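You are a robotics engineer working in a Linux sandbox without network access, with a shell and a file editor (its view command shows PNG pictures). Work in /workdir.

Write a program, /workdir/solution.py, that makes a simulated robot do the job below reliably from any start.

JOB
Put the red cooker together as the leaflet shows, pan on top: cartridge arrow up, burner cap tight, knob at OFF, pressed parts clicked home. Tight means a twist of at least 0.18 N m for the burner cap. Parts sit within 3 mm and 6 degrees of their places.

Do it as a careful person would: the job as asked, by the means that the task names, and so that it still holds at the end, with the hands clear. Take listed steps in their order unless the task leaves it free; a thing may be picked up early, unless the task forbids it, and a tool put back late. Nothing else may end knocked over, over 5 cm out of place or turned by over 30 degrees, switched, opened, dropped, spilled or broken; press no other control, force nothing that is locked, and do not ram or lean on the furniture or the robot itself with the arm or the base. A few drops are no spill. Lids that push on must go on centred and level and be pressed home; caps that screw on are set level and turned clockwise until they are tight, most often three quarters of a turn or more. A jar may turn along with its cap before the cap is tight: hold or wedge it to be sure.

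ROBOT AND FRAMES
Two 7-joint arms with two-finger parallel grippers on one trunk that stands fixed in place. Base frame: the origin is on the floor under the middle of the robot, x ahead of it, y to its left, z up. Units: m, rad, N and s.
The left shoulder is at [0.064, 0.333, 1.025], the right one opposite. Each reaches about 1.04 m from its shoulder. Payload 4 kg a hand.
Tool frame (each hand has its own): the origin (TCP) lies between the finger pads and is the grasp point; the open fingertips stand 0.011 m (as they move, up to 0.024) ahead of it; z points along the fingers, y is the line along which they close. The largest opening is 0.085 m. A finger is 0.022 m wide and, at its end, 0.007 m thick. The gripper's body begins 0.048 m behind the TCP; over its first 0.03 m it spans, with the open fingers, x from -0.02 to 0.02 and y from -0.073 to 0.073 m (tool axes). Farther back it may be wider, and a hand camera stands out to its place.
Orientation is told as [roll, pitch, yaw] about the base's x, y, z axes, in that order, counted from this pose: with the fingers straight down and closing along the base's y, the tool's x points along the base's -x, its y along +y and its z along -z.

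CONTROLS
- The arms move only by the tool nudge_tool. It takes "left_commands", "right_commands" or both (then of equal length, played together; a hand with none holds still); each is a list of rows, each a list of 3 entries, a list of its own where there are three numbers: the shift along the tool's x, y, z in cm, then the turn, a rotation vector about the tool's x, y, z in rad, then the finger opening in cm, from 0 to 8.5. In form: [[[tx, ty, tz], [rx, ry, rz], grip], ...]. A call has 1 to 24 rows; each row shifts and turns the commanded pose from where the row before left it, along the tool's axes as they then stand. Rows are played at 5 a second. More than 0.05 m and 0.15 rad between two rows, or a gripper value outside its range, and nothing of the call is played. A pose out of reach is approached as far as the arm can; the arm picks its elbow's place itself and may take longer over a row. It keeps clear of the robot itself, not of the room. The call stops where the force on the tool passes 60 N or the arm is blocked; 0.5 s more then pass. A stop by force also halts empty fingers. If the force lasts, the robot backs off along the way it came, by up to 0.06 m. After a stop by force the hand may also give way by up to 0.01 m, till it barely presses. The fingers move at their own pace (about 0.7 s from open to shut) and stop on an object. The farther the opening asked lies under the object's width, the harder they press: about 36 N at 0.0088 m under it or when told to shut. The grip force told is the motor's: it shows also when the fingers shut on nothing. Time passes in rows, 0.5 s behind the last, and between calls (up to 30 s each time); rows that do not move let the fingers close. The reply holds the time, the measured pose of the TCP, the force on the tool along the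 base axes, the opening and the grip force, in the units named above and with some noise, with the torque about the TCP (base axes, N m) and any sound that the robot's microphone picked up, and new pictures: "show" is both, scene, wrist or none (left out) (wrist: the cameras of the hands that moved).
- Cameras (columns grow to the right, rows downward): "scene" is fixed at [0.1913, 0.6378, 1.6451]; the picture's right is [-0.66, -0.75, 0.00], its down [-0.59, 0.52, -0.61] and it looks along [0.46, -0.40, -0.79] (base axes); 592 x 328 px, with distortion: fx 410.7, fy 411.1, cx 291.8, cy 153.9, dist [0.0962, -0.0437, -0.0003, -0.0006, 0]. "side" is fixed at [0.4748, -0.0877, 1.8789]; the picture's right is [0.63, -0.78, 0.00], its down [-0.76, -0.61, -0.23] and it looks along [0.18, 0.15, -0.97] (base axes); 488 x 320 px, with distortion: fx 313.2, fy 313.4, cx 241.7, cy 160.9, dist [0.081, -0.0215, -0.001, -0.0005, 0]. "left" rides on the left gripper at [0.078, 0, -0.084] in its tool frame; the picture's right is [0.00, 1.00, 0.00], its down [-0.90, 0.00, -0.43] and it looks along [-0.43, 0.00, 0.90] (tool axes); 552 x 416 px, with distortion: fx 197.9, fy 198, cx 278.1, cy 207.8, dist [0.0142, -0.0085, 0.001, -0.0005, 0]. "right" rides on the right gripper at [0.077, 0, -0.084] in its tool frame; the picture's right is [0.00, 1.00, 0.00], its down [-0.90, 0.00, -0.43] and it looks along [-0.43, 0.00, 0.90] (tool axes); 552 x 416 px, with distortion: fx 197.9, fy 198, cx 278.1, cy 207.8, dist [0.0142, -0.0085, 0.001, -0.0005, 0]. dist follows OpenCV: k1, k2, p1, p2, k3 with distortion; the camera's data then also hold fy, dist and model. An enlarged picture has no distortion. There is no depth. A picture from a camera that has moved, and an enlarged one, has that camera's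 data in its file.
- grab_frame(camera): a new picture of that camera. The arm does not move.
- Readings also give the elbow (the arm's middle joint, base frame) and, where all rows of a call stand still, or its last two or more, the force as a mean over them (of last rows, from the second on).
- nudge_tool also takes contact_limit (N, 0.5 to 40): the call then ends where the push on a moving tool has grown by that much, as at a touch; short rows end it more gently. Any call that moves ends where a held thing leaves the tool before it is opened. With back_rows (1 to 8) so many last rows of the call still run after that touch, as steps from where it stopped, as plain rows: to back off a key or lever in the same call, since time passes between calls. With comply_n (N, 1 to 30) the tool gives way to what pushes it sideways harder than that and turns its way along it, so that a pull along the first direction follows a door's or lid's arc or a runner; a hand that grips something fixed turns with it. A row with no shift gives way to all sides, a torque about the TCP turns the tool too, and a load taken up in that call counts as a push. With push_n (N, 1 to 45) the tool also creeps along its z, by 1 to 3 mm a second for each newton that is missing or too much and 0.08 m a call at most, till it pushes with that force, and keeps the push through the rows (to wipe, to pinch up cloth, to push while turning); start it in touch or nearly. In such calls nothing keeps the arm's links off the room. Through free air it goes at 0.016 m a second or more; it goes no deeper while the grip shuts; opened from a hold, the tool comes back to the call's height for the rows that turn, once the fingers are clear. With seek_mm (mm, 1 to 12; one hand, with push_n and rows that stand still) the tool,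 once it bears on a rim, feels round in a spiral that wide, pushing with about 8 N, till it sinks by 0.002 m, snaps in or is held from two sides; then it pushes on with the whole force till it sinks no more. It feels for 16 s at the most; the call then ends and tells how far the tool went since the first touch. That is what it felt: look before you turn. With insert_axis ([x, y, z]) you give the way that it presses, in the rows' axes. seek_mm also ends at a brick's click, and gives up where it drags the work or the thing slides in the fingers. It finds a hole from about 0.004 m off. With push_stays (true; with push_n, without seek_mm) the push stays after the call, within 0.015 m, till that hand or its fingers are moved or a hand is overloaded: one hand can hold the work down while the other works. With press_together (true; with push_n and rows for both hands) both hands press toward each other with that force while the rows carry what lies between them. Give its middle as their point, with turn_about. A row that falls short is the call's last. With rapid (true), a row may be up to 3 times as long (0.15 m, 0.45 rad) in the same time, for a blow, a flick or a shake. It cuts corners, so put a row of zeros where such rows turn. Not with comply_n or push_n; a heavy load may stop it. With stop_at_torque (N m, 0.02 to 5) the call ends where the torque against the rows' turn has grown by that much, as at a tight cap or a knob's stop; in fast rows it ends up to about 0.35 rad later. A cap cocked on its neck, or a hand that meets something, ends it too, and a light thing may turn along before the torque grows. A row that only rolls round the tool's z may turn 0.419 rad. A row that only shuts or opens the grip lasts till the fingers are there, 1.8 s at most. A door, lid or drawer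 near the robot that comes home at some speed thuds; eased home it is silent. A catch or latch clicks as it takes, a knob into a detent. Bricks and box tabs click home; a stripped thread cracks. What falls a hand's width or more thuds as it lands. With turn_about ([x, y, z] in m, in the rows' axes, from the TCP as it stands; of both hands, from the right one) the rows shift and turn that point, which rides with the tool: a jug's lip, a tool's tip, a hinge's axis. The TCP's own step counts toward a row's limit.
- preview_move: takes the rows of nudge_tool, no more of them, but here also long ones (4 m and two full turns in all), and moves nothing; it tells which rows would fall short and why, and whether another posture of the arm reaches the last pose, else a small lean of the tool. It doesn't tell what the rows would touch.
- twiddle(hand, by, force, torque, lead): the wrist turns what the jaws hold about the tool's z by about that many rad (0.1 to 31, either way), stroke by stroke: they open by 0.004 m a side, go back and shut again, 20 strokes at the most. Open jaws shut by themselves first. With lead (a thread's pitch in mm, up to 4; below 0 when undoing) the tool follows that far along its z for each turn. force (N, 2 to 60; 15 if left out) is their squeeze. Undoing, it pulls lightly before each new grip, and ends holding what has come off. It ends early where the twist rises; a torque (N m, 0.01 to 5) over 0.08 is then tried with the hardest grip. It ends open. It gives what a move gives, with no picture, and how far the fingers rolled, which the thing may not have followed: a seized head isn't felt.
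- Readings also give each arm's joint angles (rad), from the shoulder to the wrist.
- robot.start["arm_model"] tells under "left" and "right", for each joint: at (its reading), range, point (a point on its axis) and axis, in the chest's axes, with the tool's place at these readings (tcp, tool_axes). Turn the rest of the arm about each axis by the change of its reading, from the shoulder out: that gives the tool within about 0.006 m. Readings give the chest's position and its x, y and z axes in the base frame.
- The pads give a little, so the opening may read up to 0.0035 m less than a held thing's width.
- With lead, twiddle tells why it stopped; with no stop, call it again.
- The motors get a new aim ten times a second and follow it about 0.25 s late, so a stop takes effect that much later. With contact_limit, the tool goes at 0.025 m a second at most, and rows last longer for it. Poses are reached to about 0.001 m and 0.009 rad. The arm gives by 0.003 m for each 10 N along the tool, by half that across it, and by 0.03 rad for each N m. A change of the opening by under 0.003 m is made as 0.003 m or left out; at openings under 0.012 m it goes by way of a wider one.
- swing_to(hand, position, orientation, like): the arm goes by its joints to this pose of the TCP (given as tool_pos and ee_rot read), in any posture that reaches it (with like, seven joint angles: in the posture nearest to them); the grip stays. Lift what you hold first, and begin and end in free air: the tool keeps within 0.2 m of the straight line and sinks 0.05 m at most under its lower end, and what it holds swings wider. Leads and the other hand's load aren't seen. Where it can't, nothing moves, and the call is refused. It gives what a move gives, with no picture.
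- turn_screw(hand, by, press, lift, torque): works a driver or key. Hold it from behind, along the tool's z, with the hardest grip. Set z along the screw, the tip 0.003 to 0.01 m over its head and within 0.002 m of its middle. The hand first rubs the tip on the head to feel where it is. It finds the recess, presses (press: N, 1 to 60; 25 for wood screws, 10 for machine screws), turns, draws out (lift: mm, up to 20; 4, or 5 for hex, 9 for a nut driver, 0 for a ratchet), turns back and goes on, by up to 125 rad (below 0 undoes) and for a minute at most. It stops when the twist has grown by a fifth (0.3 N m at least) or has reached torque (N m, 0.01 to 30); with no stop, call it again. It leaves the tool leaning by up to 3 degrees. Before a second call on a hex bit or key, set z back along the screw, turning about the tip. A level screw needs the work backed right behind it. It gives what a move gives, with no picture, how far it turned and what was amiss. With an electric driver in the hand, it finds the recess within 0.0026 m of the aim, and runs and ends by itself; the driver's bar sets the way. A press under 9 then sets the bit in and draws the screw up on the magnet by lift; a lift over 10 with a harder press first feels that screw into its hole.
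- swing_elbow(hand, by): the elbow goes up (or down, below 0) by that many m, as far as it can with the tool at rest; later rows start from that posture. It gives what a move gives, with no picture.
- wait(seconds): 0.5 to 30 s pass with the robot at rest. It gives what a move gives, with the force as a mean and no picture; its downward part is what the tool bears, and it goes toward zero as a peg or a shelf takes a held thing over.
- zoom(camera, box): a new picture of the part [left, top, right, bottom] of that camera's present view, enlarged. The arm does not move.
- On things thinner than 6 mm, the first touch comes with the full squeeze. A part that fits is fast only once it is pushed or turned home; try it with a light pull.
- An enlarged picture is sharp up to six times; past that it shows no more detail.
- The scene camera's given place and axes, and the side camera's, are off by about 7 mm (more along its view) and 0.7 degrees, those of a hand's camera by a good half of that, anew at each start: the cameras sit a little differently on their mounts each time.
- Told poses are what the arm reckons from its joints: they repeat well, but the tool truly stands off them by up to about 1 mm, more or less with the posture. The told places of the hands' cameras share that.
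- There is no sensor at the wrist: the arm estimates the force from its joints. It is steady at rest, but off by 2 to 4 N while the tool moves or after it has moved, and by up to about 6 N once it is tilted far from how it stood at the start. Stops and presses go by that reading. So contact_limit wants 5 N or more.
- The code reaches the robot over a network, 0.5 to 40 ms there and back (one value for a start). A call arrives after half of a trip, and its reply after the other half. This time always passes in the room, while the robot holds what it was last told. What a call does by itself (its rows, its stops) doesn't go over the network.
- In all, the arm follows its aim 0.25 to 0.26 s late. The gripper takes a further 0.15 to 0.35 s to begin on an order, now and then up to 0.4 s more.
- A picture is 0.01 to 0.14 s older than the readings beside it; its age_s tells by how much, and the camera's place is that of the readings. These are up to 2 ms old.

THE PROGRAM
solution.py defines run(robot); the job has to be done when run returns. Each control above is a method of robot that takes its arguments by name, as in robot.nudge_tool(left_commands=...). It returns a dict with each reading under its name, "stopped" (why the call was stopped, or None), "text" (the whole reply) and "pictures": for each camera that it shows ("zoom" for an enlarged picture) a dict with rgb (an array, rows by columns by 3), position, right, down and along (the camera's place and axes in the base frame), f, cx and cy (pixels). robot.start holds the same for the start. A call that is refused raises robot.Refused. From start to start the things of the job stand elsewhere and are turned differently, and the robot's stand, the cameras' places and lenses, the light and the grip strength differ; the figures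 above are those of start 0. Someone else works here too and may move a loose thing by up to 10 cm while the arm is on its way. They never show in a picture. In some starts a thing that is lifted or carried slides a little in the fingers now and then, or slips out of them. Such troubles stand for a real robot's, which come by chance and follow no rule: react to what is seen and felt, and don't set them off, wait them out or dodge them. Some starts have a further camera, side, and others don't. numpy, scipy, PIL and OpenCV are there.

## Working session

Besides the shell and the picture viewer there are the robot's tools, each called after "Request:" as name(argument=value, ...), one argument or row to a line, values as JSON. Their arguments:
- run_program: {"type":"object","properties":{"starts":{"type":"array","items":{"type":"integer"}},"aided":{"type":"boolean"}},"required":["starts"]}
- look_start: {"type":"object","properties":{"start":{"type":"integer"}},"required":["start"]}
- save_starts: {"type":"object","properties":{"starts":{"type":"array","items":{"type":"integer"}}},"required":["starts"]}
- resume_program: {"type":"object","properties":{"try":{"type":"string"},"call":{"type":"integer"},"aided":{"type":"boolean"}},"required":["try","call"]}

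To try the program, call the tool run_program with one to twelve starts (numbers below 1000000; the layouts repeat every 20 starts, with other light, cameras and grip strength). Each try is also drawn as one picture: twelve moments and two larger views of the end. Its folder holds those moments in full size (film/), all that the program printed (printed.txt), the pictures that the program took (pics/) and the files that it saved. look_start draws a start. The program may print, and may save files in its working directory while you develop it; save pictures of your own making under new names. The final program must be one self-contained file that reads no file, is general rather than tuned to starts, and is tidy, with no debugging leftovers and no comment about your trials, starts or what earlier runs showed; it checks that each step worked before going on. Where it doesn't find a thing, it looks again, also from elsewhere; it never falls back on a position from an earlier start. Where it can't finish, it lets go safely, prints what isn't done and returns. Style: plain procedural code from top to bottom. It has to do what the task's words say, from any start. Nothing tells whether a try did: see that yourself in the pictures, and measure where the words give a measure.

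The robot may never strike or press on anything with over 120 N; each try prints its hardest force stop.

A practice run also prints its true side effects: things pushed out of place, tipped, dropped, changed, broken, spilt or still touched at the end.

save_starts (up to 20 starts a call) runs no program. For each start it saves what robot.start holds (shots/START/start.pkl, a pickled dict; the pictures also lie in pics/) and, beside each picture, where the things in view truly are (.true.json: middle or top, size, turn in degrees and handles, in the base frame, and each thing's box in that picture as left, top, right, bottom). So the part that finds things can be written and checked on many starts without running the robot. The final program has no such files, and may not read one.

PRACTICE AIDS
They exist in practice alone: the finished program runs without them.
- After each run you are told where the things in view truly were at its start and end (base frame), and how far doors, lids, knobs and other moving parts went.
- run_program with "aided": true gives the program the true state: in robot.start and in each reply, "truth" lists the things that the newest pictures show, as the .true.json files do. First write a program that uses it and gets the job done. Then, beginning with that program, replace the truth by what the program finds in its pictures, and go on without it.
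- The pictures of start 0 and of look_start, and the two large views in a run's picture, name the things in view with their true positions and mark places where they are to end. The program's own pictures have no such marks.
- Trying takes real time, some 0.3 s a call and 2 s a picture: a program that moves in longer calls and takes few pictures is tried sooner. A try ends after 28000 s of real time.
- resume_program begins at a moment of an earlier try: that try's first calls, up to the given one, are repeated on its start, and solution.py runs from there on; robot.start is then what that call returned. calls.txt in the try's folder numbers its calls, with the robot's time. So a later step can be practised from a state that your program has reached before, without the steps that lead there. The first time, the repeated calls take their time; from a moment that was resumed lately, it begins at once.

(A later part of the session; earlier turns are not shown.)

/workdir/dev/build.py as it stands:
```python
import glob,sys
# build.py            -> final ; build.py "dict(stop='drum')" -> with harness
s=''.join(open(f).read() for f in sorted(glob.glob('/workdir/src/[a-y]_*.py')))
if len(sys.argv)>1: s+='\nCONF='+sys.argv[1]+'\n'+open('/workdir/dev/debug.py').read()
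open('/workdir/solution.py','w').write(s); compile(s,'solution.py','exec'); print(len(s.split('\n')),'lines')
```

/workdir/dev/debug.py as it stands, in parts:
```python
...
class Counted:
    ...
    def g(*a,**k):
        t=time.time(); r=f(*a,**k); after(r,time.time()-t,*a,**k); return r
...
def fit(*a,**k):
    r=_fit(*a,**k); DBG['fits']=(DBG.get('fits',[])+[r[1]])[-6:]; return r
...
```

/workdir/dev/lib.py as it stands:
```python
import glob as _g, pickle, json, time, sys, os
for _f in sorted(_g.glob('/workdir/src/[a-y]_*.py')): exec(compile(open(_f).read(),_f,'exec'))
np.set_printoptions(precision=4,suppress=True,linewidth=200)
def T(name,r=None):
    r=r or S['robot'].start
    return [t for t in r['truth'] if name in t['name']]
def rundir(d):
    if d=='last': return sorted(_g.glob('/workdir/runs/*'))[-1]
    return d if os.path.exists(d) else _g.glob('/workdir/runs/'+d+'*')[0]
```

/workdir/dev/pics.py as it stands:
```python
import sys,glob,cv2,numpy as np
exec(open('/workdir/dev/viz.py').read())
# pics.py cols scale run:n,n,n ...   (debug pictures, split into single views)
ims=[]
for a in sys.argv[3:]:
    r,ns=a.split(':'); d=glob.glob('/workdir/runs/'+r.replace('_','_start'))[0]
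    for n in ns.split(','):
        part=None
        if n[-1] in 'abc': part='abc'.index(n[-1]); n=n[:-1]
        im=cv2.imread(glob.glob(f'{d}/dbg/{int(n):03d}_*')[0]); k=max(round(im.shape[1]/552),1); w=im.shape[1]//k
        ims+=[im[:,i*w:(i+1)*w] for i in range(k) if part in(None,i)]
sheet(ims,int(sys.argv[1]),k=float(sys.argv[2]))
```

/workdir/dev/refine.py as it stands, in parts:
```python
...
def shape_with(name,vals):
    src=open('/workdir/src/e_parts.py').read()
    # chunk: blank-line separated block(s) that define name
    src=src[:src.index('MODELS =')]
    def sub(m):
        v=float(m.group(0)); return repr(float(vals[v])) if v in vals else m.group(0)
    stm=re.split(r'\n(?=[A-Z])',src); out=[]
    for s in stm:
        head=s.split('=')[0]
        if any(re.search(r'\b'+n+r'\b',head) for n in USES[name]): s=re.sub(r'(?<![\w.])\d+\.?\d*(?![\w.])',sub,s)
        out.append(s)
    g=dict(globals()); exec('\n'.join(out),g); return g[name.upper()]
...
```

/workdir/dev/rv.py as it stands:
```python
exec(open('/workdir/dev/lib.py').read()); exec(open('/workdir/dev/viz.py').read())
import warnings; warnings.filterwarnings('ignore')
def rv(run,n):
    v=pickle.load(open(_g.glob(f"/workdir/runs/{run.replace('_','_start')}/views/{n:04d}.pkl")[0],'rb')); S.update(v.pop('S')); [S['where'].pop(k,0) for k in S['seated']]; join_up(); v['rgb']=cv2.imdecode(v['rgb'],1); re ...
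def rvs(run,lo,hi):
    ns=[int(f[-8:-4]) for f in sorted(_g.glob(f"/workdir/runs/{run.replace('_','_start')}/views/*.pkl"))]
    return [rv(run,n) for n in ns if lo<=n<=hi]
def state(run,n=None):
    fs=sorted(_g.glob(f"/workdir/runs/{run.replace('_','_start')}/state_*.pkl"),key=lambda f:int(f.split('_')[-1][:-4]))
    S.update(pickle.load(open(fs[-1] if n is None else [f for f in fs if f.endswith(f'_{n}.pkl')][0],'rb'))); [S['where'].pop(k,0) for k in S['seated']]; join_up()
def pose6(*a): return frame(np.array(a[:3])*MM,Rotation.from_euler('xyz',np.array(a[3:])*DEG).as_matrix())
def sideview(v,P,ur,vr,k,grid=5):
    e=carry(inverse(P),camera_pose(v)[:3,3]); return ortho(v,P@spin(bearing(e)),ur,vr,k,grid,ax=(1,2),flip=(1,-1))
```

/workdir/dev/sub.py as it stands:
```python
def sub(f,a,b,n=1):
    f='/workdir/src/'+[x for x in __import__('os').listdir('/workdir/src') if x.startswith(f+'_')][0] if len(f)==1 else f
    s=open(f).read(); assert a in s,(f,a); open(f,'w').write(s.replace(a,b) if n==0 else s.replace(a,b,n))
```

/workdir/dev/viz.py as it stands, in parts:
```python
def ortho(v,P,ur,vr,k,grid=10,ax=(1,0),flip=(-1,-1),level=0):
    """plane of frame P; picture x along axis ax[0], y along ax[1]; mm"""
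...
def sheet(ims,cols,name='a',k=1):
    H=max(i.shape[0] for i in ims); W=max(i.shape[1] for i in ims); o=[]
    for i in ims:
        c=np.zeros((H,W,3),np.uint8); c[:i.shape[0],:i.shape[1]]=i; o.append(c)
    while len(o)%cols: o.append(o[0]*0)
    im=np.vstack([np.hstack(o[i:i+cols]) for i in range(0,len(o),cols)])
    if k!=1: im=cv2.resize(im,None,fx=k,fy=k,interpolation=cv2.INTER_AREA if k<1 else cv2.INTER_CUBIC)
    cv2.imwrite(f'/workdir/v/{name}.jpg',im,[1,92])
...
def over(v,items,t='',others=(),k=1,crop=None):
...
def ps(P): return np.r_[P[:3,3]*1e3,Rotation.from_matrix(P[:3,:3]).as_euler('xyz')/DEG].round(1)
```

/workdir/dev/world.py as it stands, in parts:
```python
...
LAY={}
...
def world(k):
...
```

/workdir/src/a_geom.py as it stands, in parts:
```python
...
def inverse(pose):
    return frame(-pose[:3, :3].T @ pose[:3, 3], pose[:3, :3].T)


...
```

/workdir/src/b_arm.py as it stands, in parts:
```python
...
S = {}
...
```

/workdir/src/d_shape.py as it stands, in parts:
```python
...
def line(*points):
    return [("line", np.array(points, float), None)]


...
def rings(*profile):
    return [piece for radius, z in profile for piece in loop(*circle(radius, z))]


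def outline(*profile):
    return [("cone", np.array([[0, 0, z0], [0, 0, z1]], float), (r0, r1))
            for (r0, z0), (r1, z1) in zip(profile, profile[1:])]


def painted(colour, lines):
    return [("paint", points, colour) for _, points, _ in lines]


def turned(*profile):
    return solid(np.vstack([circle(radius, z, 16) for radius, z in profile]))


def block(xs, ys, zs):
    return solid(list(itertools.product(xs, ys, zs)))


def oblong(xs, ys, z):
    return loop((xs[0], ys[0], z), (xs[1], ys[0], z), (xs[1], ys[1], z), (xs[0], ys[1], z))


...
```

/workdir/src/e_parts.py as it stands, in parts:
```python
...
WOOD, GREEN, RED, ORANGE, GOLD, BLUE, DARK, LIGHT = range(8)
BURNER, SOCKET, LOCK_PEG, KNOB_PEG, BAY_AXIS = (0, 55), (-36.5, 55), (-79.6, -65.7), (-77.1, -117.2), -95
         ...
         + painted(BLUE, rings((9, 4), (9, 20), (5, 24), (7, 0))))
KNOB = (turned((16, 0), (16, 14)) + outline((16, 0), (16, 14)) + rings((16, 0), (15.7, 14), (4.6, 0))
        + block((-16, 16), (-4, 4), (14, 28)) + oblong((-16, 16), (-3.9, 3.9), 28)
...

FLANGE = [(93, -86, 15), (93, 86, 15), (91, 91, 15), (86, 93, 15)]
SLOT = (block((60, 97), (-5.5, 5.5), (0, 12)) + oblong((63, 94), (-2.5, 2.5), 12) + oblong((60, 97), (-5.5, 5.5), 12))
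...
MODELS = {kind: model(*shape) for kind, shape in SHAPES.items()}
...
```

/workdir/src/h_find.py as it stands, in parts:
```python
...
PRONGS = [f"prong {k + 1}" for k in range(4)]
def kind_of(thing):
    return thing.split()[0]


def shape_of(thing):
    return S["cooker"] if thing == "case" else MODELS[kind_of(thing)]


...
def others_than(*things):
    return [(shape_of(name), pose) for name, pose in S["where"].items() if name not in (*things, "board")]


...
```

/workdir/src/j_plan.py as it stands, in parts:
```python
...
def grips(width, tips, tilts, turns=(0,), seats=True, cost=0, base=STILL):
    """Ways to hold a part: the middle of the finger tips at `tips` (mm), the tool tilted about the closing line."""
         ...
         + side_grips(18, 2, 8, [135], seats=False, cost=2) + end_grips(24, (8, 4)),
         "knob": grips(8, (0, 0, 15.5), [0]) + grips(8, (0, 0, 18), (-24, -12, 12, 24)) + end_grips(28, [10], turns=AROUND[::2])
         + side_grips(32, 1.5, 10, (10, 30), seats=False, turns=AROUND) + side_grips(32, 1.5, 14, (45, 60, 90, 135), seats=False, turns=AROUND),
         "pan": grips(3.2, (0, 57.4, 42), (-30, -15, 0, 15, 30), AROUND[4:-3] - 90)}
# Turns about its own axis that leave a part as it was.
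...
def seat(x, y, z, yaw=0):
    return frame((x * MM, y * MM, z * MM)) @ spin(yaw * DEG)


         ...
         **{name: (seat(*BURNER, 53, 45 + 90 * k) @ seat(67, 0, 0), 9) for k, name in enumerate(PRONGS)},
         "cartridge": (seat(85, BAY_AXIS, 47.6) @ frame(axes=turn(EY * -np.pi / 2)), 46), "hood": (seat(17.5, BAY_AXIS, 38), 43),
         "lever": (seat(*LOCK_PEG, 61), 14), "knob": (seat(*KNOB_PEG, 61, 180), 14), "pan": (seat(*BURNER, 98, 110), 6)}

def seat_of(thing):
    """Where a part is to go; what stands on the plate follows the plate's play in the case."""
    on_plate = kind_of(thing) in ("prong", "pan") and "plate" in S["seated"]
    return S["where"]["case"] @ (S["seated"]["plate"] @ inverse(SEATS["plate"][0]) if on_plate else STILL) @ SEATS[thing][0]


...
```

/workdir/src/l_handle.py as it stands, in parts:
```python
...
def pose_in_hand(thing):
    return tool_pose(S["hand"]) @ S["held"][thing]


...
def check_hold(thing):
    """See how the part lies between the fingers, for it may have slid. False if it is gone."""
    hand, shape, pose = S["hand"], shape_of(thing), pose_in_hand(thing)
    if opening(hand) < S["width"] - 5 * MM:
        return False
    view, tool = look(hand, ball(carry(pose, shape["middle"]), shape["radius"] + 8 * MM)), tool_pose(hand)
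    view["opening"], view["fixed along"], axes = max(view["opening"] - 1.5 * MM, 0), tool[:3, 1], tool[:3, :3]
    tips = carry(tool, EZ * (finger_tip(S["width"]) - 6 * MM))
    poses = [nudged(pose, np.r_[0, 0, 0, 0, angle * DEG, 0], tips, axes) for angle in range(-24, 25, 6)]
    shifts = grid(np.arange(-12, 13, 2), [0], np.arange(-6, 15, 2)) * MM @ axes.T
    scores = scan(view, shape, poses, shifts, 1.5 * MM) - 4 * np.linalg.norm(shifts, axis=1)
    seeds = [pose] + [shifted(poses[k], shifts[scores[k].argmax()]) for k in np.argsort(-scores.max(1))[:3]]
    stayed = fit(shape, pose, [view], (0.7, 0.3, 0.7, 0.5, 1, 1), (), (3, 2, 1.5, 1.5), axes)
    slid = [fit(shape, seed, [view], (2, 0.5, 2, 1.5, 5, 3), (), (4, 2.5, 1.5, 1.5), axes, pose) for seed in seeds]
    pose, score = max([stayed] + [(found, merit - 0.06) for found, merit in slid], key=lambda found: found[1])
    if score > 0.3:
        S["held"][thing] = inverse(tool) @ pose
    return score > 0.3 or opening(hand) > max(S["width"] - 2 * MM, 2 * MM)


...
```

```bash
cd /workdir && dev/lg 021_11 | grep -v "cl14" | cut -c1-150
```

```text
 453 best hood 700.5 -26.5 795.7 -3.8 0.2 0.4 |case 17.1 -98.3 43.7 -3.8 0.2 -0.0 0.77 0.76 1s pic 1
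 453 case True moved 0.3 1.0 0.1 0.0 0.0 0.0 to [683.2 72.6 752.1] 0.55 pic 2
 453 home? hood False [2.3 5.6 3.8]
 453 PLAN hood ('right', 'seat', 'cost 0.3', 'tilt 12', 'w 15/31/31', 'lean 12') 0s
 461 took hood True w 16.0 t=867
 463 hold hood True w 16.0 shift [0.1 0. 0.4] turn [-0.2 0.7 -0.2] 0.76 0.77 0.77 0.77 0.61 pic 3
 467 hold hood True w 16.0 shift [-0.2 -0.1 -0. ] turn [-0.3 -0.2 0.1] 0.74 0.74 0.74 0.74 0.73 pic 4
 468 case True moved 0.2 0.3 -0.5 -0.0 -0.0 0.1 to [683.3 72.9 751.6] 0.56 pic 5
 472 {cl6} F [-1.5 -1.1 1.3] w 16.0 | row 19 : TOUCH
 472 NOTE touch hood 1.6
 472 NOTE fastened hood True 1.6
 481 best hood 701.5 -20.9 791.2 0.7 0.3 0.5 |case 17.4 -93.9 39.5 0.7 0.3 -0.0 0.76 0.77 1s pic 6
 481 case True moved -0.0 -0.4 0.2 0.0 0.0 -0.1 to [683.3 72.6 751.8] 0.54 pic 7
 481 home? hood True [1.1 1.4 0.7]
 481 ===== hood True call 481 t=896 real 127
 487 best lever 490.6 221.2 748.5 -27.6 -87.1 137.2 |case -191.8 149.8 -3.3 -27.6 -87.1 136.9 0.57 0.42 0s pic 8
 487 PLAN lever ('left', 'rest 569.2 504.0 761.0 90.0 -90.0 0.0', 'cost 15.8', 'tilt 90', 'w 24/40/40', 'lean 15') 4s
 495 took lever True w 24.3 t=928
 497 hold lever True w 24.3 shift [ 0.1 -0.4 -0.3] turn [ 0.2 -0. -1.8] 0.66 0.67 0.66 0.67 0.67 pic 9
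 499 hold lever True w 24.3 shift [-0.2 -0. 0.3] turn [ 0.2 -0. -0.2] 0.63 0.64 0.64 0.64 0.64 pic 10
 502 {cl5} F [0.1 1.3 1.2] w 24.3 | row 6 : TOUCH
 509 best lever 569.1 504.2 761.3 93.9 -85.6 -5.5 |case -111.4 432.3 9.5 93.9 -85.6 -5.9 0.64 0.53 0s pic 11
 509 PLAN lever ('left', 'rest 675.3 388.1 752.0 0.0 0.0 90.0', 'cost 7.7', 'tilt 45', 'w 18/34/34', 'lean 45') 3s
 518 took lever True w 17.6 t=967
 520 hold lever True w 17.6 shift [ 0.9 -0.1 -1. ] turn [-0.1 1.8 -0.3] 0.46 0.49 0.49 0.49 0.49 pic 12
 522 hold lever True w 17.6 shift [ 0.7 -0. -0.6] turn [-0.1 1.5 -0.2] 0.58 0.57 0.57 0.57 0.57 pic 13
 525 {cl5} F [-0.7 0.7 -2. ] w 17.6 | row 5 : TOUCH
 532 best lever 675.6 388.8 752.2 0.1 0.9 86.3 |case -5.7 316.3 0.4 0.1 0.9 85.9 0.49 0.37 0s pic 14
 532 PLAN lever ('left', 'seat', 'cost 0.5', 'tilt 0', 'w 18/34/34', 'lean 1') 1s
 539 took lever True w 17.6 t=997
 541 hold lever True w 17.6 shift [ 0.1 -0.1 0.4] turn [-0.3 -1.8 -0. ] 0.60 0.61 0.55 0.54 0.61 pic 15
 543 hold lever True w 17.6 shift [ 0. 0. -0.1] turn [-0.1 -0.1 0. ] 0.69 0.69 0.68 0.68 0.68 pic 16
 545 case True moved -0.3 -0.4 0.3 -0.0 -0.0 0.2 to [683. 72.2 752.1] 0.58 pic 17
 549 {cl6} F [ 1.2 -0.2 0.9] w 17.6 | row 7 : TOUCH
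 549 NOTE touch lever 2.6
 550 {cl20} F [0.8 0.7 1. ] w 17.6 | heard: snap row 7 : TOUCH
 550 NOTE fastened lever True 1.0
 559 best lever 604.8 6.8 814.7 1.1 -0.7 -173.2 |case -78.8 -64.6 62.6 1.1 -0.7 -173.8 0.62 0.47 1s pic 18
 559 case True moved 0.4 0.3 0.8 -0.0 0.0 0.2 to [683.4 72.5 752.9] 0.61 pic 19
 559 home? lever True [1.2 0.7 1.4]
 559 ===== lever True call 559 t=1021 real 258
 564 best knob 530.9 276.3 752.6 -0.4 -0.0 -132.5 |case -149.8 205.7 -0.4 -0.4 -0.0 -133.2 0.59 0.43 1s pic 20
 564 PLAN knob ('left', 'seat', 'cost 1.3', 'tilt 12', 'w 8/24/24', 'lean 12') 0s
 571 took knob True w 9.9 t=1044
 573 hold knob True w 9.9 shift [ 0.3 0. -0. ] turn [-0.3 -0.4 -0.1] 0.55 0.54 0.52 0.52 0.54 pic 21
 575 hold knob True w 9.9 shift [ 3.4 -0.2 -7.8] turn [ -0.4 -12.5 0.8] 0.42 0.42 0.41 0.50 0.50 pic 22
 577 case True moved -0.2 0.4 -0.0 0.0 -0.0 -0.2 to [683.2 72.9 752.9] 0.49 pic 23
 581 {cl6} F [ 1.6 -0.5 -0.7] w 9.9 | row 3 : TOUCH
 581 NOTE touch knob 21.5
 582 {'push_n': 10, 'seek_mm': 4} F [ 2.1 -0.7 0.1] w 9.9 | the left tool went since the first touch: [0.0002, 0.0006, -0.0065] row 4 : it sank and be
 583 {cl6} F [ 1.9 -0.3 0.3] w 9.9 | row 4 : TOUCH
 583 NOTE sought knob 13.3 [-1.9 -0.8]
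 584 {cl20} F [ 2.2 -0.2 0.3] w 9.9 | row 6 : TOUCH
 585 {cl32} F [ 1.6 -0.3 0.7] w 9.9 | row 9 : TOUCH
 586 {cl40} F [ 1.4 -0.2 2.2] w 9.9 | row 11 : TOUCH
 586 NOTE fastened knob False 13.0
 595 best knob 607.6 -45.8 817.7 0.3 0.2 -176.0 |case -76.7 -117.9 64.8 0.3 0.2 -176.6 0.61 0.45 1s pic 24
 595 case True moved 0.7 -0.5 0.1 0.0 -0.0 0.0 to [683.8 72.4 753. ] 0.50 pic 25
 595 home? knob False [0.4 3.7 3.4]
 595 ===== knob False call 595 t=1077 real 330
 595 END real 330
```

```bash
cd /workdir && python3 dev/pics.py 3 0.9 021_11:20a,21,22,23b,24; grep -A22 -E "^##### (582|584|586) " runs/021_start11/replies.txt | grep -E "####|left_tool_pos|heard|row|left_ee|left_contact" | cut -c1-260
```

```text
##### 582 nudge_tool {'left_commands': 4, 'push_n': 10, 'seek_mm': 4, 'insert_axis': [-0.42231706055261925, 0.010877117087202848, 0.9063829150475347]} 
left_tool_pos: [0.5945, -0.0466, 0.8586]
left_ee_rot: [-0.007, 0.428, -3.117]
left_contact_force: [2.1, -0.7, 0.1]
##### 584 nudge_tool {'left_commands': 17, 'contact_limit': 20} 
left_tool_pos: [0.5945, -0.0464, 0.8586]
left_ee_rot: [-0.007, 0.428, -3.117]
left_contact_force: [2.2, -0.2, 0.3]
stopped in row 6 (left hand): the force on the tool changed by as much as was asked; the commanded pose now lies on the row's line, as far along as the tool got
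##### 585 nudge_tool {'left_commands': 17, 'contact_limit': 32} 
##### 586 nudge_tool {'left_commands': 17, 'contact_limit': 40} 
left_tool_pos: [0.5946, -0.0463, 0.8582]
left_ee_rot: [-0.004, 0.437, -3.114]
left_contact_force: [1.4, -0.2, 2.2]
stopped in row 11 (left hand): the force on the tool changed by as much as was asked; the commanded pose now lies on the row's line, as far along as the tool got
##### 587 nudge_tool {'left_commands': 1} 
```

View /workdir/v/a.jpg

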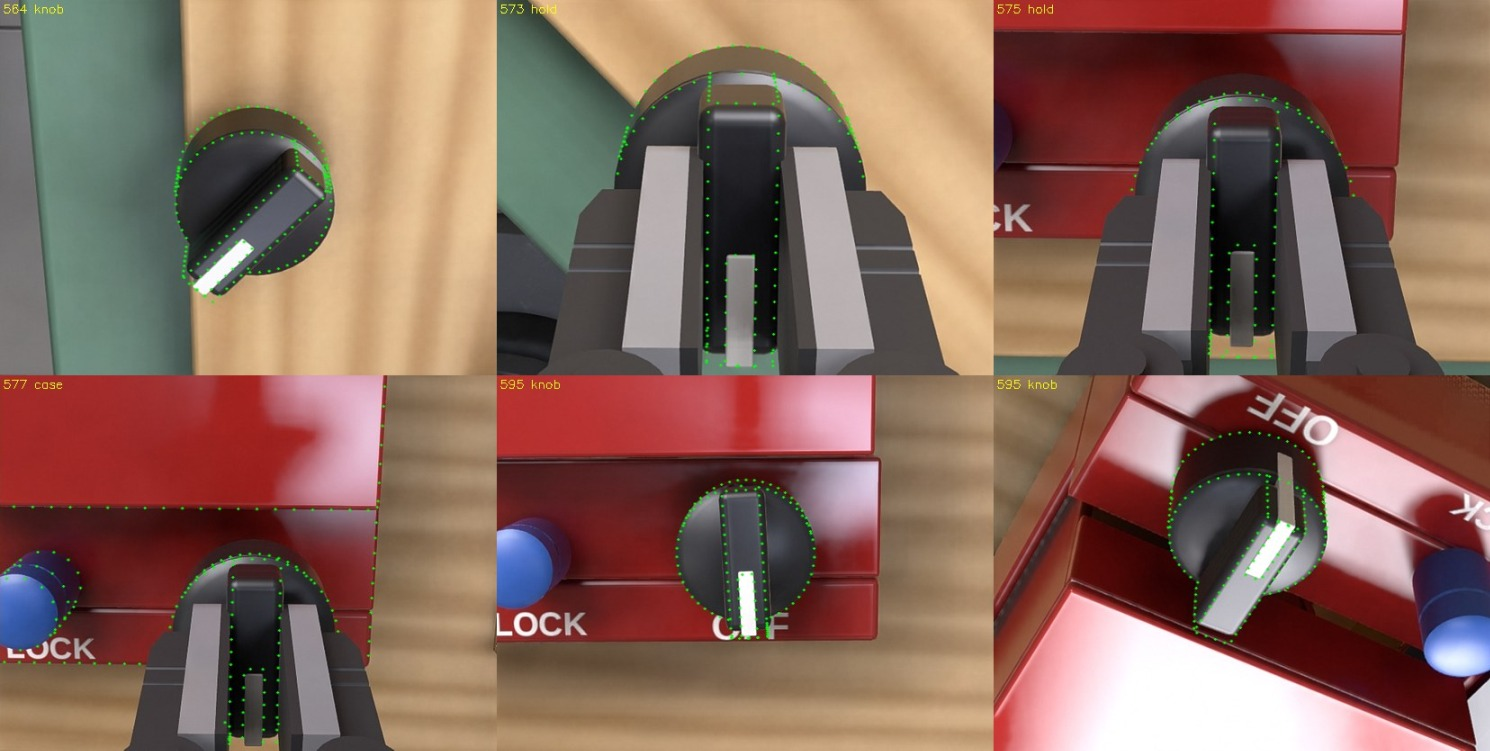

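```bash
cd /workdir && grep -A26 -E "^##### 582 " runs/021_start11/replies.txt | grep -vE "^(left|right|chest)" | cut -c1-400; cat > /tmp/a.py <<'EOF'
exec(open('/workdir/dev/rv.py').read())
a=[]
for ns,P in (((562,564),pose6(530.9,276.3,752.6,-0.4,0,-132.5)),((592,594),pose6(607.6,-45.8,817.7,0.3,0.2,-176.0))):
    vs=[v for v in rvs('021_11',ns[0]-2,ns[1]) if v['f']>700]; print([(v['call'],v['f']) for v in vs])
    for v in vs[-2:]:
        for lv in (14,28): a.append(cv2.convertScaleAbs(ortho(v,P,(-22,22),(-22,22),8,grid=4,level=lv),alpha=1.5))
sheet(a,4)
EOF
python3 /tmp/a.py
```

```text
##### 582 nudge_tool {'left_commands': 4, 'push_n': 10, 'seek_mm': 4, 'insert_axis': [-0.42231706055261925, 0.010877117087202848, 0.9063829150475347]} 
 t: 1058.4
the left tool went since the first touch: [0.0002, 0.0006, -0.0065]
stopped in row 4 (left hand): it sank and bears again, or is held from two sides; the commanded pose is now the measured one
##### 583 nudge_tool {'left_commands': 24, 'contact_limit': 6} 
 t: 1059.7
[(562, 1126.9), (564, 1188.1)]
[(591, 1046.0), (594, 1188.1)]
```

View /workdir/v/a.jpg

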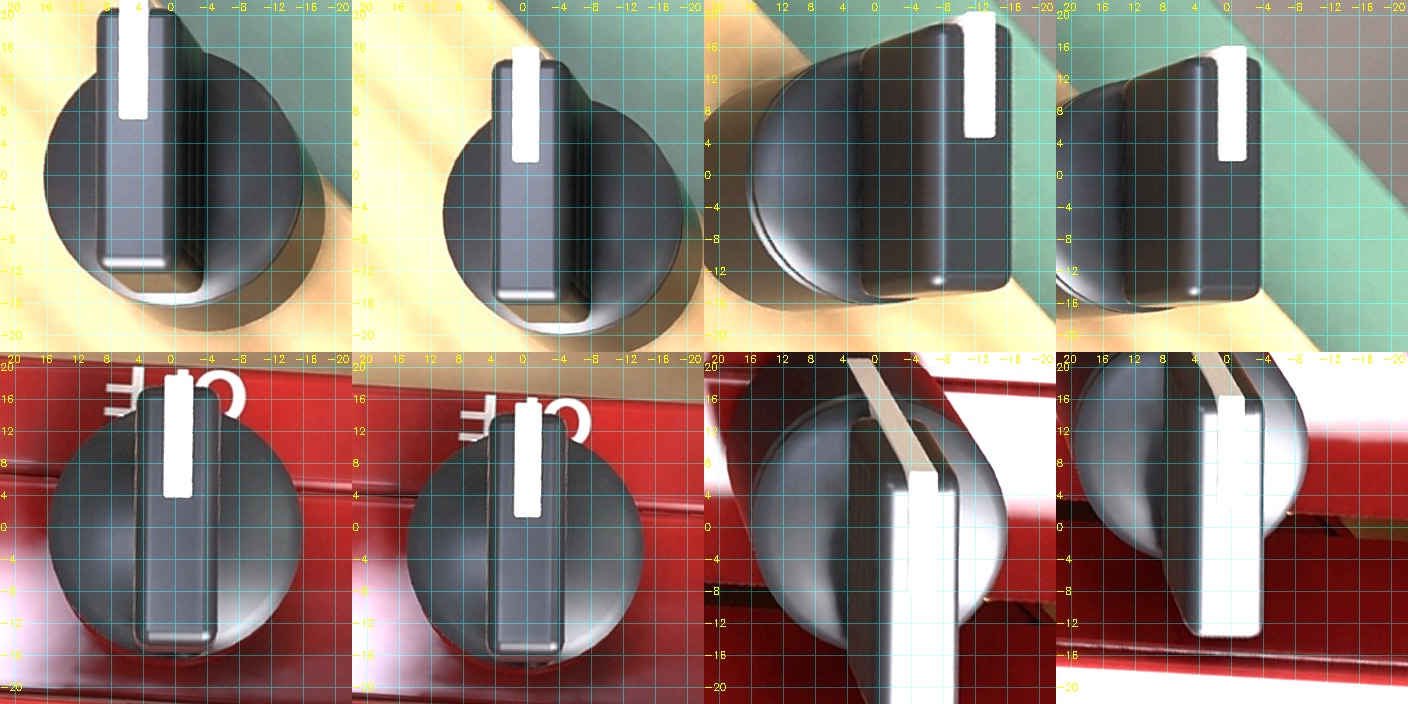

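```bash
cd /workdir && python3 - <<'EOF'
exec(open('/workdir/dev/sub.py').read())
s=open('src/e_parts.py').read()
a=s.index('KNOB = ('); b=s.index('FLANGE =')
s=s[:a]+'''KNOB = (turned((16, 0), (16, 14)) + outline((16, 0), (16, 13.5)) + rings((16, 0), (15.7, 13.7), (4.6, 0))
        + block((-14.9, 14.9), (-4.8, 4.8), (14, 27.3)) + oblong((-14.7, 14.7), (-4.6, 4.6), 27.2)
        + [piece for x in (-14.7, 14.7) for y in (-4.7, 4.7) for piece in line((x, y, 15), (x, y, 26))]
        + oblong((2, 16), (-1.8, 1.8), 28) + line((16.2, -1.8, 28), (16.2, -1.8, 6)) + line((16.2, 1.8, 28), (16.2, 1.8, 6))
        + painted(DARK, rings((16, 7), (11, 0)) + line((-13, 0, 27.4), (0, 0, 27.4)) + line((-15, 0, 16), (-15, 0, 25)))
        + painted(LIGHT, line((3, 0, 28), (15, 0, 28)) + line((16.2, 0, 26), (16.2, 0, 8))))

'''+s[b:]
open('src/e_parts.py','w').write(s)
sub('j','grips(8, (0, 0, 15.5), [0]) + grips(8, (0, 0, 18), (-24, -12, 12, 24))','grips(10, (0, 0, 15.5), [0]) + grips(10, (0, 0, 18), (-24, -12, 12, 24))')
sub('j','seat(17.5, BAY_AXIS, 38), 43','seat(17.5, BAY_AXIS + 0.3, 39.5), 42')
sub('j','seat(*LOCK_PEG, 61), 14','seat(*LOCK_PEG, 62), 13'); sub('j','seat(*KNOB_PEG, 61, 180), 14','seat(*KNOB_PEG, 62, 180), 13')
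sub('l','merit - 0.06','merit - 0.1')
EOF
cat > dev/hold.py <<'EOF'
exec(open('/workdir/dev/rv.py').read())
def hold(run,n,th,h0=None,show=True):
    v=rv(run,n); held=S['held'][th] if h0 is None else h0
    S['hand']=v['hand']; S['held'][th]=held; g=globals()
    g['look']=lambda h,p: dict(v); g['tool_pose']=lambda h: v['tool']; g['opening']=lambda h: v['opening']
    L=[]; f0=fit
    def f(*a,**k):
        r=f0(*a,**k); L.append(r); return r
    g['fit']=f; r=check_hold(th); g['fit']=f0
    if show:
        for P,sc in L: print(n,round(sc,2),ps(inverse(v['tool']@held)@P))
    return held,over(v,[(shape_of(th),pose_in_hand(th))],n)
EOF
cat > /tmp/a.py <<'EOF'
exec(open('/workdir/dev/hold.py').read())
h,a=hold('021_11',573,'knob'); h,b=hold('021_11',575,'knob',h)
for ns,P in (((562,564),pose6(530.9,276.3,752.6,-0.4,0,-132.5)),((592,594),pose6(607.6,-45.8,817.7,0.3,0.2,-176.0))):
    vs=[v for v in rvs('021_11',ns[0]-2,ns[1]) if v['f']>700]; Q,sc=fit(MODELS['knob'],P,vs,(3,3,3,5,5,5),others_than('knob'),(3,2,1.5)); print(ps(Q),sc)
EOF
python3 /tmp/a.py; python3 dev/build.py "dict(state='/workdir/runs/021_start11/state_559.pkl',once=SEATS)"
```

```text
573 0.59 [-0.2  0.1  0.2  0.5 -0.6  0.4]
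573 0.61 [-0.2  0.2  0.5  0.8 -0.9  0.4]
573 0.5 [  2.7   0.2   2.7   1.1 -13.8  -0.3]
573 0.61 [-0.2  0.2  0.5  0.8 -0.9  0.4]
573 0.48 [  2.9   0.3   2.6   1.2 -16.   -0.1]
575 0.46 [-0.3  0.1  0.2  0.6 -0.5  0.5]
575 0.46 [-0.3  0.2  0.4  0.9 -0.6  0.4]
575 0.43 [  2.9   0.2   2.1   1.2 -15.7   0. ]
575 0.46 [  2.5   0.1   3.2   1.  -13.4  -0.5]
575 0.39 [ 2.3  0.2  3.2  1.2 -7.2 -0.2]
[ 531.2  276.1  752.6    1.1   -0.9 -130.8] 0.5390928287135479
[ 607.6  -45.7  817.7   -0.2    0.1 -176.5] 0.5767064951185629
1745 lines
```

Request:
resume_program(
  try="021_start11",
  call=559,
)

```text
start 11: the program ran to its end; ended at 1133 s after 66 calls; force stops 0; side effects: none; picture: runs/022_start11/film.png
truly, at the start (base frame, m): red cooker case middle [0.682, 0.073, 0.794], turned -89.0 degrees; burner drum middle [0.578, 0.556, 0.76], turned 89.0 degrees; square drip plate middle [0.716, 0.48, 0.759], turned -92.0 degrees; pan prong middle [0.81, 0.285, 0.777], turned -89.0 degrees; pan prong middle [0.765, 0.285, 0.777], turned -89.0 degrees; pan prong middle [0.72, 0.284, 0.777], turned -89.0 degrees; pan prong middle [0.675, 0.284, 0.777], turned -89.0 degrees; short orange cartridge middle [0.599, -0.186, 0.786], turned -179.0 degrees; cartridge hood middle [0.783, -0.168, 0.783], turned 84.0 degrees; little custard pan middle [0.655, -0.391, 0.801], turned -90.0 degrees; spark pin middle [0.519, 0.102, 0.758], turned 147.0 degrees; burner cap middle [0.569, 0.412, 0.76], turned -89.0 degrees; pointer knob middle [0.53, 0.276, 0.766], turned -43.0 degrees; lever grip middle [0.494, 0.209, 0.749], turned 20.0 degrees
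truly, at the end (base frame, m): red cooker case middle [0.683, 0.073, 0.794], turned -89.0 degrees; burner drum middle [0.682, 0.128, 0.811], turned 60.0 degrees; square drip plate middle [0.684, 0.127, 0.809], turned -89.0 degrees; pan prong middle [0.732, 0.08, 0.83], turned -45.0 degrees; pan prong middle [0.637, 0.078, 0.83], turned -134.0 degrees; pan prong middle [0.636, 0.173, 0.83], turned 136.0 degrees; pan prong middle [0.731, 0.174, 0.83], turned 46.0 degrees; cartridge hood middle [0.702, -0.021, 0.823], turned -89.0 degrees; little custard pan middle [0.665, 0.178, 0.899], turned 110.0 degrees; spark pin middle [0.646, 0.127, 0.812], turned -123.0 degrees; burner cap middle [0.682, 0.128, 0.832], turned -95.0 degrees; pointer knob middle [0.607, -0.045, 0.828], turned -90.0 degrees; lever grip middle [0.604, 0.007, 0.826], turned -128.0 degrees; cooker board middle [0.683, 0.078, 0.763], turned -89.0 degrees
[]
```

```bash
cd /workdir && dev/lg 022_11 | grep -v "cl14" | cut -c1-150; python3 -c "
import cv2; im=cv2.imread('runs/022_start11/film.png'); cv2.imwrite('v/a.jpg',im[600:])"
```

```text
 564 best knob 531.3 276.1 752.9 1.0 -0.9 -130.8 |case -149.4 205.5 -0.1 1.0 -0.9 -131.6 0.54 0.39 1s pic 1
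 564 PLAN knob ('left', 'seat', 'cost 0.9', 'tilt 12', 'w 10/26/26', 'lean 11') 0s
 570 took knob True w 9.9 t=1042
 572 hold knob True w 9.9 shift [ 0.3 -0.3 0.3] turn [ 0.8 -0.3 -0.7] 0.59 0.60 0.44 0.53 0.41 pic 2
 574 hold knob True w 9.9 shift [ 0.1 -0. -0.1] turn [ 0.2 0.2 -0. ] 0.45 0.45 0.34 0.45 0.46 pic 3
 576 case True moved -0.3 0.2 0.3 -0.0 -0.0 -0.1 to [683.1 72.7 753.2] 0.49 pic 4
 580 {cl6} F [2.1 0.6 0.9] w 9.9 | row 7 : TOUCH
 580 NOTE touch knob 2.4
 581 {cl20} F [1.8 1.3 2. ] w 9.9 | row 7 : TOUCH
 582 {cl32} F [3.5 1.9 1.5] w 9.9 | heard: snap row 10 : TOUCH
 582 NOTE fastened knob True 0.5
 591 best knob 606.8 -45.8 816.2 -0.4 0.1 -179.5 |case -77.5 -117.7 63.0 -0.4 0.1 179.9 0.58 0.41 1s pic 5
 591 case True moved -0.0 -0.4 -0.2 0.0 -0.0 -0.0 to [683.1 72.4 753. ] 0.49 pic 6
 591 home? knob True [0.5 1.1 0.4]
 591 ===== knob True call 591 t=1069 real 207
 597 best pan 654.4 -337.4 751.3 -0.2 0.1 -90.0 |case -33.0 -409.4 -1.7 -0.2 0.1 -90.6 0.72 1s pic 7
 597 PLAN pan ('right', 'seat', 'cost 0.5', 'tilt 15', 'w 3/19/19', 'lean 15') 0s
 603 took pan True w 5.1 t=1095
 605 hold pan True w 5.1 shift [ 1.7 -0.9 -1.2] turn [-1. -0.7 2.2] 0.30 0.35 0.50 0.41 0.23 pic 8
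 610 hold pan True w 5.1 shift [ 0. -0.5 0.4] turn [0.1 0.3 0.5] 0.56 0.68 0.68 0.39 0.46 pic 9
 611 case True moved -0.1 -0.9 -0.7 -0.0 0.0 -0.2 to [683. 71.5 752.3] 0.47 pic 10
 615 {cl6} F [ 0.2 0.4 -2.2] w 5.1 | row 8 : TOUCH
 615 NOTE touch pan -0.1
 615 NOTE fastened pan True -0.1
 625 best pan 684.6 127.0 850.2 -0.4 0.2 110.1 |case 1.9 55.6 97.9 -0.4 0.2 109.7 0.62 1s pic 11
 625 case True moved 1.2 0.3 -0.2 0.0 0.0 0.3 to [684.2 71.8 752.1] 0.60 pic 12
 625 home? pan True [ 1.2 -0.1 0.7]
 625 ===== pan True call 625 t=1133 real 273
 625 END real 273
```

View /workdir/v/a.jpg

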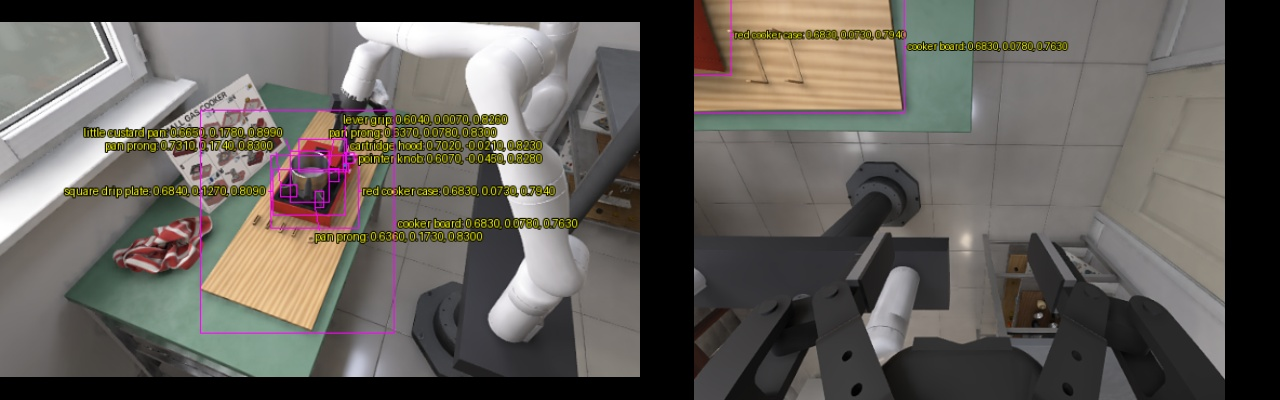

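```bash
cd /workdir && python3 - <<'EOF'
exec(open('/workdir/dev/sub.py').read())
sub('j','grips(3.2, (0, 57.4, 42)','grips(5, (0, 57.4, 42)')
sub('j','kind_of(thing) in ("prong", "pan") and "plate"','thing in PRONGS and "plate"')
sub('j','what stands on the plate follows','the prongs follow')
EOF
cat dev/ds2.py dev/t3.py; sed -n 1,40p dev/world.py | cut -c1-220; ls runs/013_start11/views | head -30 | tr '\n' ' '
```

```text
exec(open('/workdir/dev/lib.py').read())
exec(open('/workdir/dev/viz.py').read())
def load(k):
    global V,TR
    V,M,TR=pickle.load(open(sorted(_g.glob(f'/workdir/runs/0[01][0-9]_start{k}/views.pkl'))[-1],'rb')); S.update(M)
    f=f'/workdir/dev/cal_{k}.pkl'
    if os.path.exists(f): S.update(pickle.load(open(f,'rb')))
    return V
def tag(t): return [v for v in V if v['tag']==t]
exec(open('/workdir/dev/ds2.py').read())
NM={'case':'red cooker case','board':'cooker board','plate':'square drip plate','hood':'cartridge hood','cartridge':'short orange cartridge','pan':'little custard pan','drum':'burner drum','cap':'burner cap','knob':'pointer knob','lever':'lever grip','pin':'spark pin'}
def err(th,P):
    if P is None: return None
    m=carry(P,shape_of(th)['middle']); ts=[TR[NM[th]]] if th in NM else [t for n,t in TR.items() if 'prong' in n]
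    t=min(ts,key=lambda t:np.linalg.norm(m-t['centre']))
    return f"{np.round((m-t['centre'])*1e3)} tilt {angle_between(P[:3,2],EZ)/DEG:.0f}/{t['tilt']} yaw x{bearing(P[:3,0])/DEG:.0f} z{bearing(P[:3,2])/DEG:.0f}/{t['yaw']}"
TAG={'pan':'custard'}
if __name__=='__main__':
  ims=[]
  for k in map(int,sys.argv[1:]):
    load(k); S['where']={'board':frame([0.69,0.1,0.75])}
    t0=time.time()
    P,s=spot_in('case',tag('all'),np.array([0.69,0.1,0.75]),(0.2,0.4)); print(k,'case',err('case',P),round(s,2),round(time.time()-t0,1))
    P,s=fit(MODELS['case'],P,[v for v in tag('case') if v['hand']=='left'],(5,5,5,1,1,1)); S['where']['case']=P
    B,s=board_pose(tag('all'),P); S['where']['board']=B; print('board',err('board',B),round(s,2),round(time.time()-t0,1))
    for n,(x,y) in zip(PRONGS,RACK):
        r=[fit(MODELS['prong'],B@frame([x*MM,y*MM,0])@spin(-np.pi/2),[v],(1,2,.5,2,1,2),others_than(n),(3,1.5)) for v in tag('tile')]
        P,s=max(r,key=lambda r:r[1]); S['where'][n]=P; print(n,err(n,P),round(s,2))
    for th in ('plate','hood','cartridge','pan','drum','cap','knob','lever','pin'):
        t0=time.time()
        P,s=spot_in(th,tag('all') if MODELS[th]['radius']>0.06 else tag('tile'),B[:3,3],(0.225,0.62)); t1=time.time()
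        if P is not None: S['where'][th]=P
        vs=tag(TAG.get(th,th))
        Q,q=best_pose(th,vs,middle_of(th)*[1,1,0]+[0,0,B[2,3]],0.04,[P])
        alt=[round(fit(MODELS[th],w,vs,(3,3,3,5,5,5),others_than(th))[1],2) for w in other_ways(th,Q)]
        print(th,err(th,P),round(s,2),round(t1-t0,1),'|',err(th,Q),round(q,2),alt,round(time.time()-t1,1))
        S['where'][th]=Q
        ims.append(over(vs[1],[(th,Q)],f'{k} {q:.2f}',others_than(th),k=2,crop=200))
  sheet(ims,9)
# offline worlds from the truth table, for the planner
exec(open('/workdir/dev/lib.py').read())
import re,ast,types
LAY={}
for l in open('/workdir/dev/all.txt'):
    if l.startswith('---'): cur=int(l.split()[1]); LAY[cur]=[]; continue
    m=re.match(r'\s*(.*?) (\[.*?\]) (\[.*?\]) (\S+) (\S+)',l)
    if m: LAY[cur].append((m[1],np.array(ast.literal_eval(m[2])),float(m[4]),int(m[5])))
NM={'red cooker case':'case','cooker board':'board','square drip plate':'plate','cartridge hood':'hood','short orange cartridge':'cartridge','little custard pan':'pan','burner drum':'drum','burner cap':'cap','pointer kno
def world(k):
    st=pickle.load(open(f'/workdir/shots/{k}/start.pkl','rb'))
    begin(types.SimpleNamespace(start=st)); W=S['where']
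    for n,c,yaw,tilt in LAY[k]:
        if 'case' in n: W['board']=frame([c[0],c[1]+0.005,0.752])@spin((yaw+90)*DEG)
    for n,c,yaw,tilt in LAY[k]:
        if n not in NM: continue
        th=NM[n]; sh=MODELS[th]
        if th in('case','board'): W[th]=frame([*c[:2],0.752])@spin((yaw+90)*DEG); continue
        if th in('pin','lever','cartridge') or (th=='knob' and tilt>60): R=turn(EZ*yaw*DEG)@turn(EX*-tilt*DEG)@turn(EZ*(-np.pi/2 if th=='cartridge' else 0.5))
        elif th=='hood': R=turn(EZ*(yaw+90)*DEG)
        elif th=='pan': R=turn(EX*tilt*DEG)@turn(EZ*yaw*DEG)
        elif th=='drum': R=turn(EX*-tilt*DEG)
        else: R=turn(EY*-tilt*DEG)@turn(EZ*yaw*DEG)
        W[th]=frame(c-R@sh['middle'],R)
        pts=carry(W[th],cloud(sh)); W[th][2,3]-=min((pts[:,2]-ground(pts)).min(),0) if 'board' in W else 0
    W['fixtures']=W['board']
    for n,(x,y) in zip(PRONGS,RACK): W[n]=W['board']@frame([x*MM,y*MM,0])@spin(-np.pi/2)
ONLY=os.environ.get('ONLY')
ORDER=['pin','drum','cap','plate',*PRONGS,'cartridge','hood','lever','knob','pan']
if __name__=='__main__':
  for k in map(int,sys.argv[1:]):
    world(k); out=[]
    for th in ORDER:
        o=th+':'
        if th not in S['where']: continue
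        if ONLY and th not in ONLY: S['where'][th]=seat_of(th); continue
        for n in range(4):
            t0=time.time(); p=plan(th)
            if p is None: o+=f'NONE({time.time()-t0:.0f}s)'; break
            o+=f"{p['hand'][0]}{'E' if abs(p['grip']['pose'][2,1])>.9 else ''}{angle_between(p['grip']['pose'][:3,2],-EZ)/DEG:.0f}"+(f"c{p['cost']:.0f}" if p['cost']>3 else '')+(f"({time.time()-t0:.0f}s)" if time.time()-
0003.pkl 0004.pkl 0005.pkl 0006.pkl 0008.pkl 0009.pkl 0010.pkl 0011.pkl 0012.pkl 0015.pkl 0016.pkl 0017.pkl 0018.pkl 0019.pkl 0021.pkl 0022.pkl 0023.pkl 0024.pkl 0025.pkl 0027.pkl 0029.pkl 0031.pkl 0035.pkl 0037.pkl 0040.pkl 0044.pkl 0046.pkl 0049.pkl 0054.pkl 0057.pkl 
```

```bash
cd /workdir && cat > /tmp/a.py <<'EOF'
exec(open('/workdir/dev/rv.py').read())
vs=rvs('013_11',8,25); state('013_11',40)
w=vs[::5]; W=dict(S['where'])
a=[over(v,[(shape_of(k),P) for k,P in W.items() if k in('pan','knob','board')],k=0.9) for v in w]
vs=rvs('013_16',8,25); state('013_16',41 if os.path.exists('/workdir/runs/013_start16/state_41.pkl') else min(int(f.split('_')[-1][:-4]) for f in _g.glob('/workdir/runs/013_start16/state_*'))); W=dict(S['where'])
a+=[over(v,[(shape_of(k),P) for k,P in W.items() if k in('pan','knob','board','lever')],k=0.9) for v in vs[::5]]
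sheet(a,3)
EOF
python3 /tmp/a.py
```

```text
(no output)
```

View /workdir/v/a.jpg

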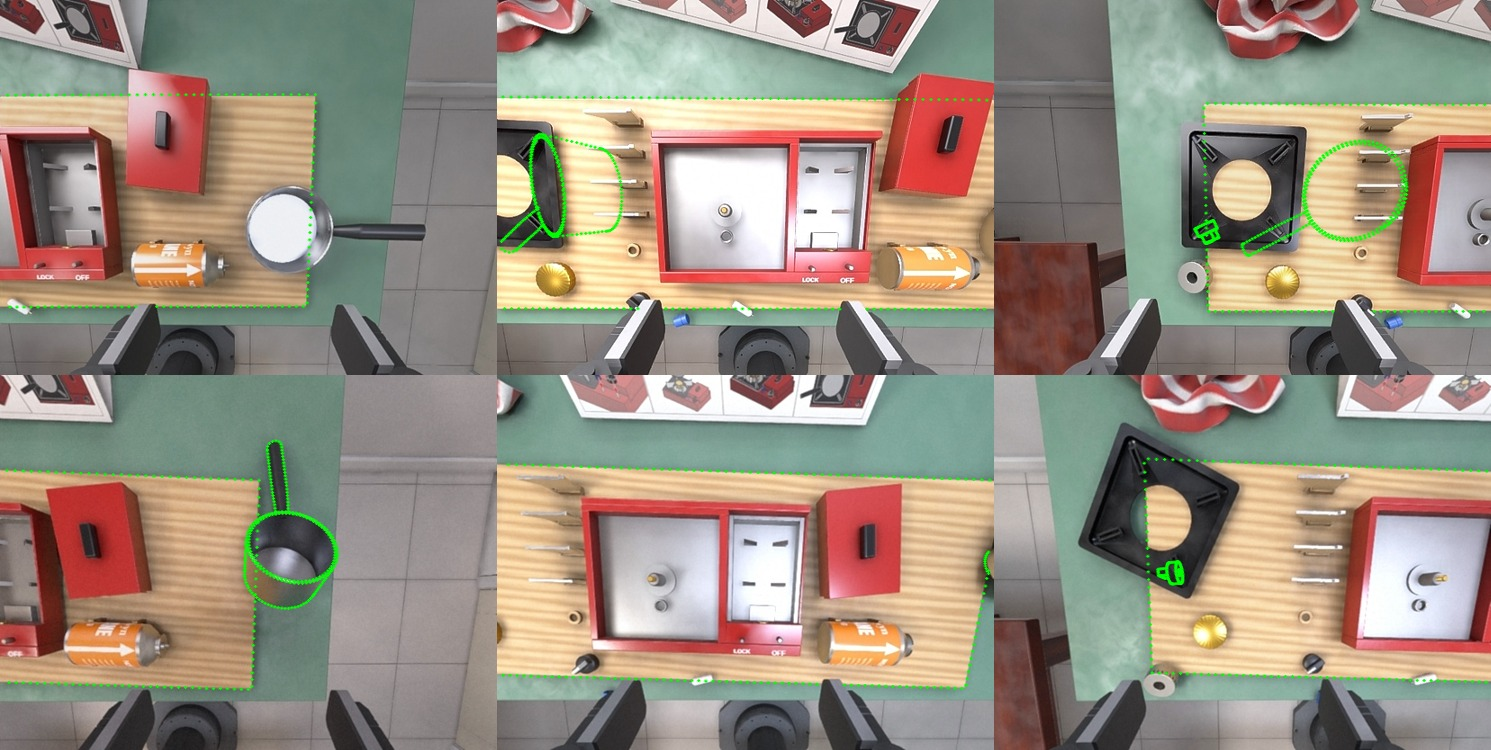

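```bash
cd /workdir && cat > /tmp/a.py <<'EOF'
__name__='x'
exec(open('/workdir/dev/world.py').read())
R={}
for k,L in LAY.items():
    for n,c,yaw,tilt in L: R.setdefault(n,[]).append([*c,tilt,k])
for n,a in R.items():
    a=np.array(a); print(n,len(a),a.min(0)[:3],a.max(0)[:3],[(int(k),int(t)) for t,k in a[:,3:] if t not in(0,90)],'n90',(a[:,3]==90).sum())
EOF
python3 /tmp/a.py
```

```text
burner cap 20 [0.508 0.36  0.759] [0.637 0.531 0.76 ] [(2, 26), (13, 27), (18, 25)] n90 0
burner drum 20 [0.521 0.465 0.759] [0.622 0.616 0.765] [(0, 24), (6, 16), (9, 21), (11, 17), (16, 22), (19, 25)] n90 0
cartridge hood 20 [ 0.74  -0.219  0.783] [ 0.783 -0.068  0.783] [] n90 0
cooker board 17 [0.676 0.043 0.763] [0.696 0.13  0.763] [] n90 0
lever grip 20 [ 0.48  -0.008  0.748] [0.851 0.338 0.761] [(1, 87), (5, 87), (8, 82), (10, 87), (14, 87), (17, 87)] n90 13
little custard pan 20 [ 0.652 -0.424  0.779] [ 0.823 -0.272  0.801] [(1, 37), (2, 40), (14, 32), (15, 32), (16, 35), (19, 6)] n90 0
pan prong 80 [0.669 0.249 0.777] [0.827 0.375 0.777] [] n90 0
pointer knob 20 [0.489 0.235 0.756] [0.648 0.392 0.766] [(4, 25), (6, 29), (14, 32), (17, 33), (19, 26)] n90 3
red cooker case 20 [0.672 0.038 0.794] [0.696 0.164 0.794] [] n90 0
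short orange cartridge 20 [ 0.581 -0.22   0.786] [ 0.611 -0.09   0.786] [] n90 20
spark pin 20 [0.502 0.008 0.746] [0.846 0.341 0.758] [(1, 79), (2, 78)] n90 18
square drip plate 20 [0.716 0.437 0.759] [0.792 0.605 0.759] [] n90 0
```

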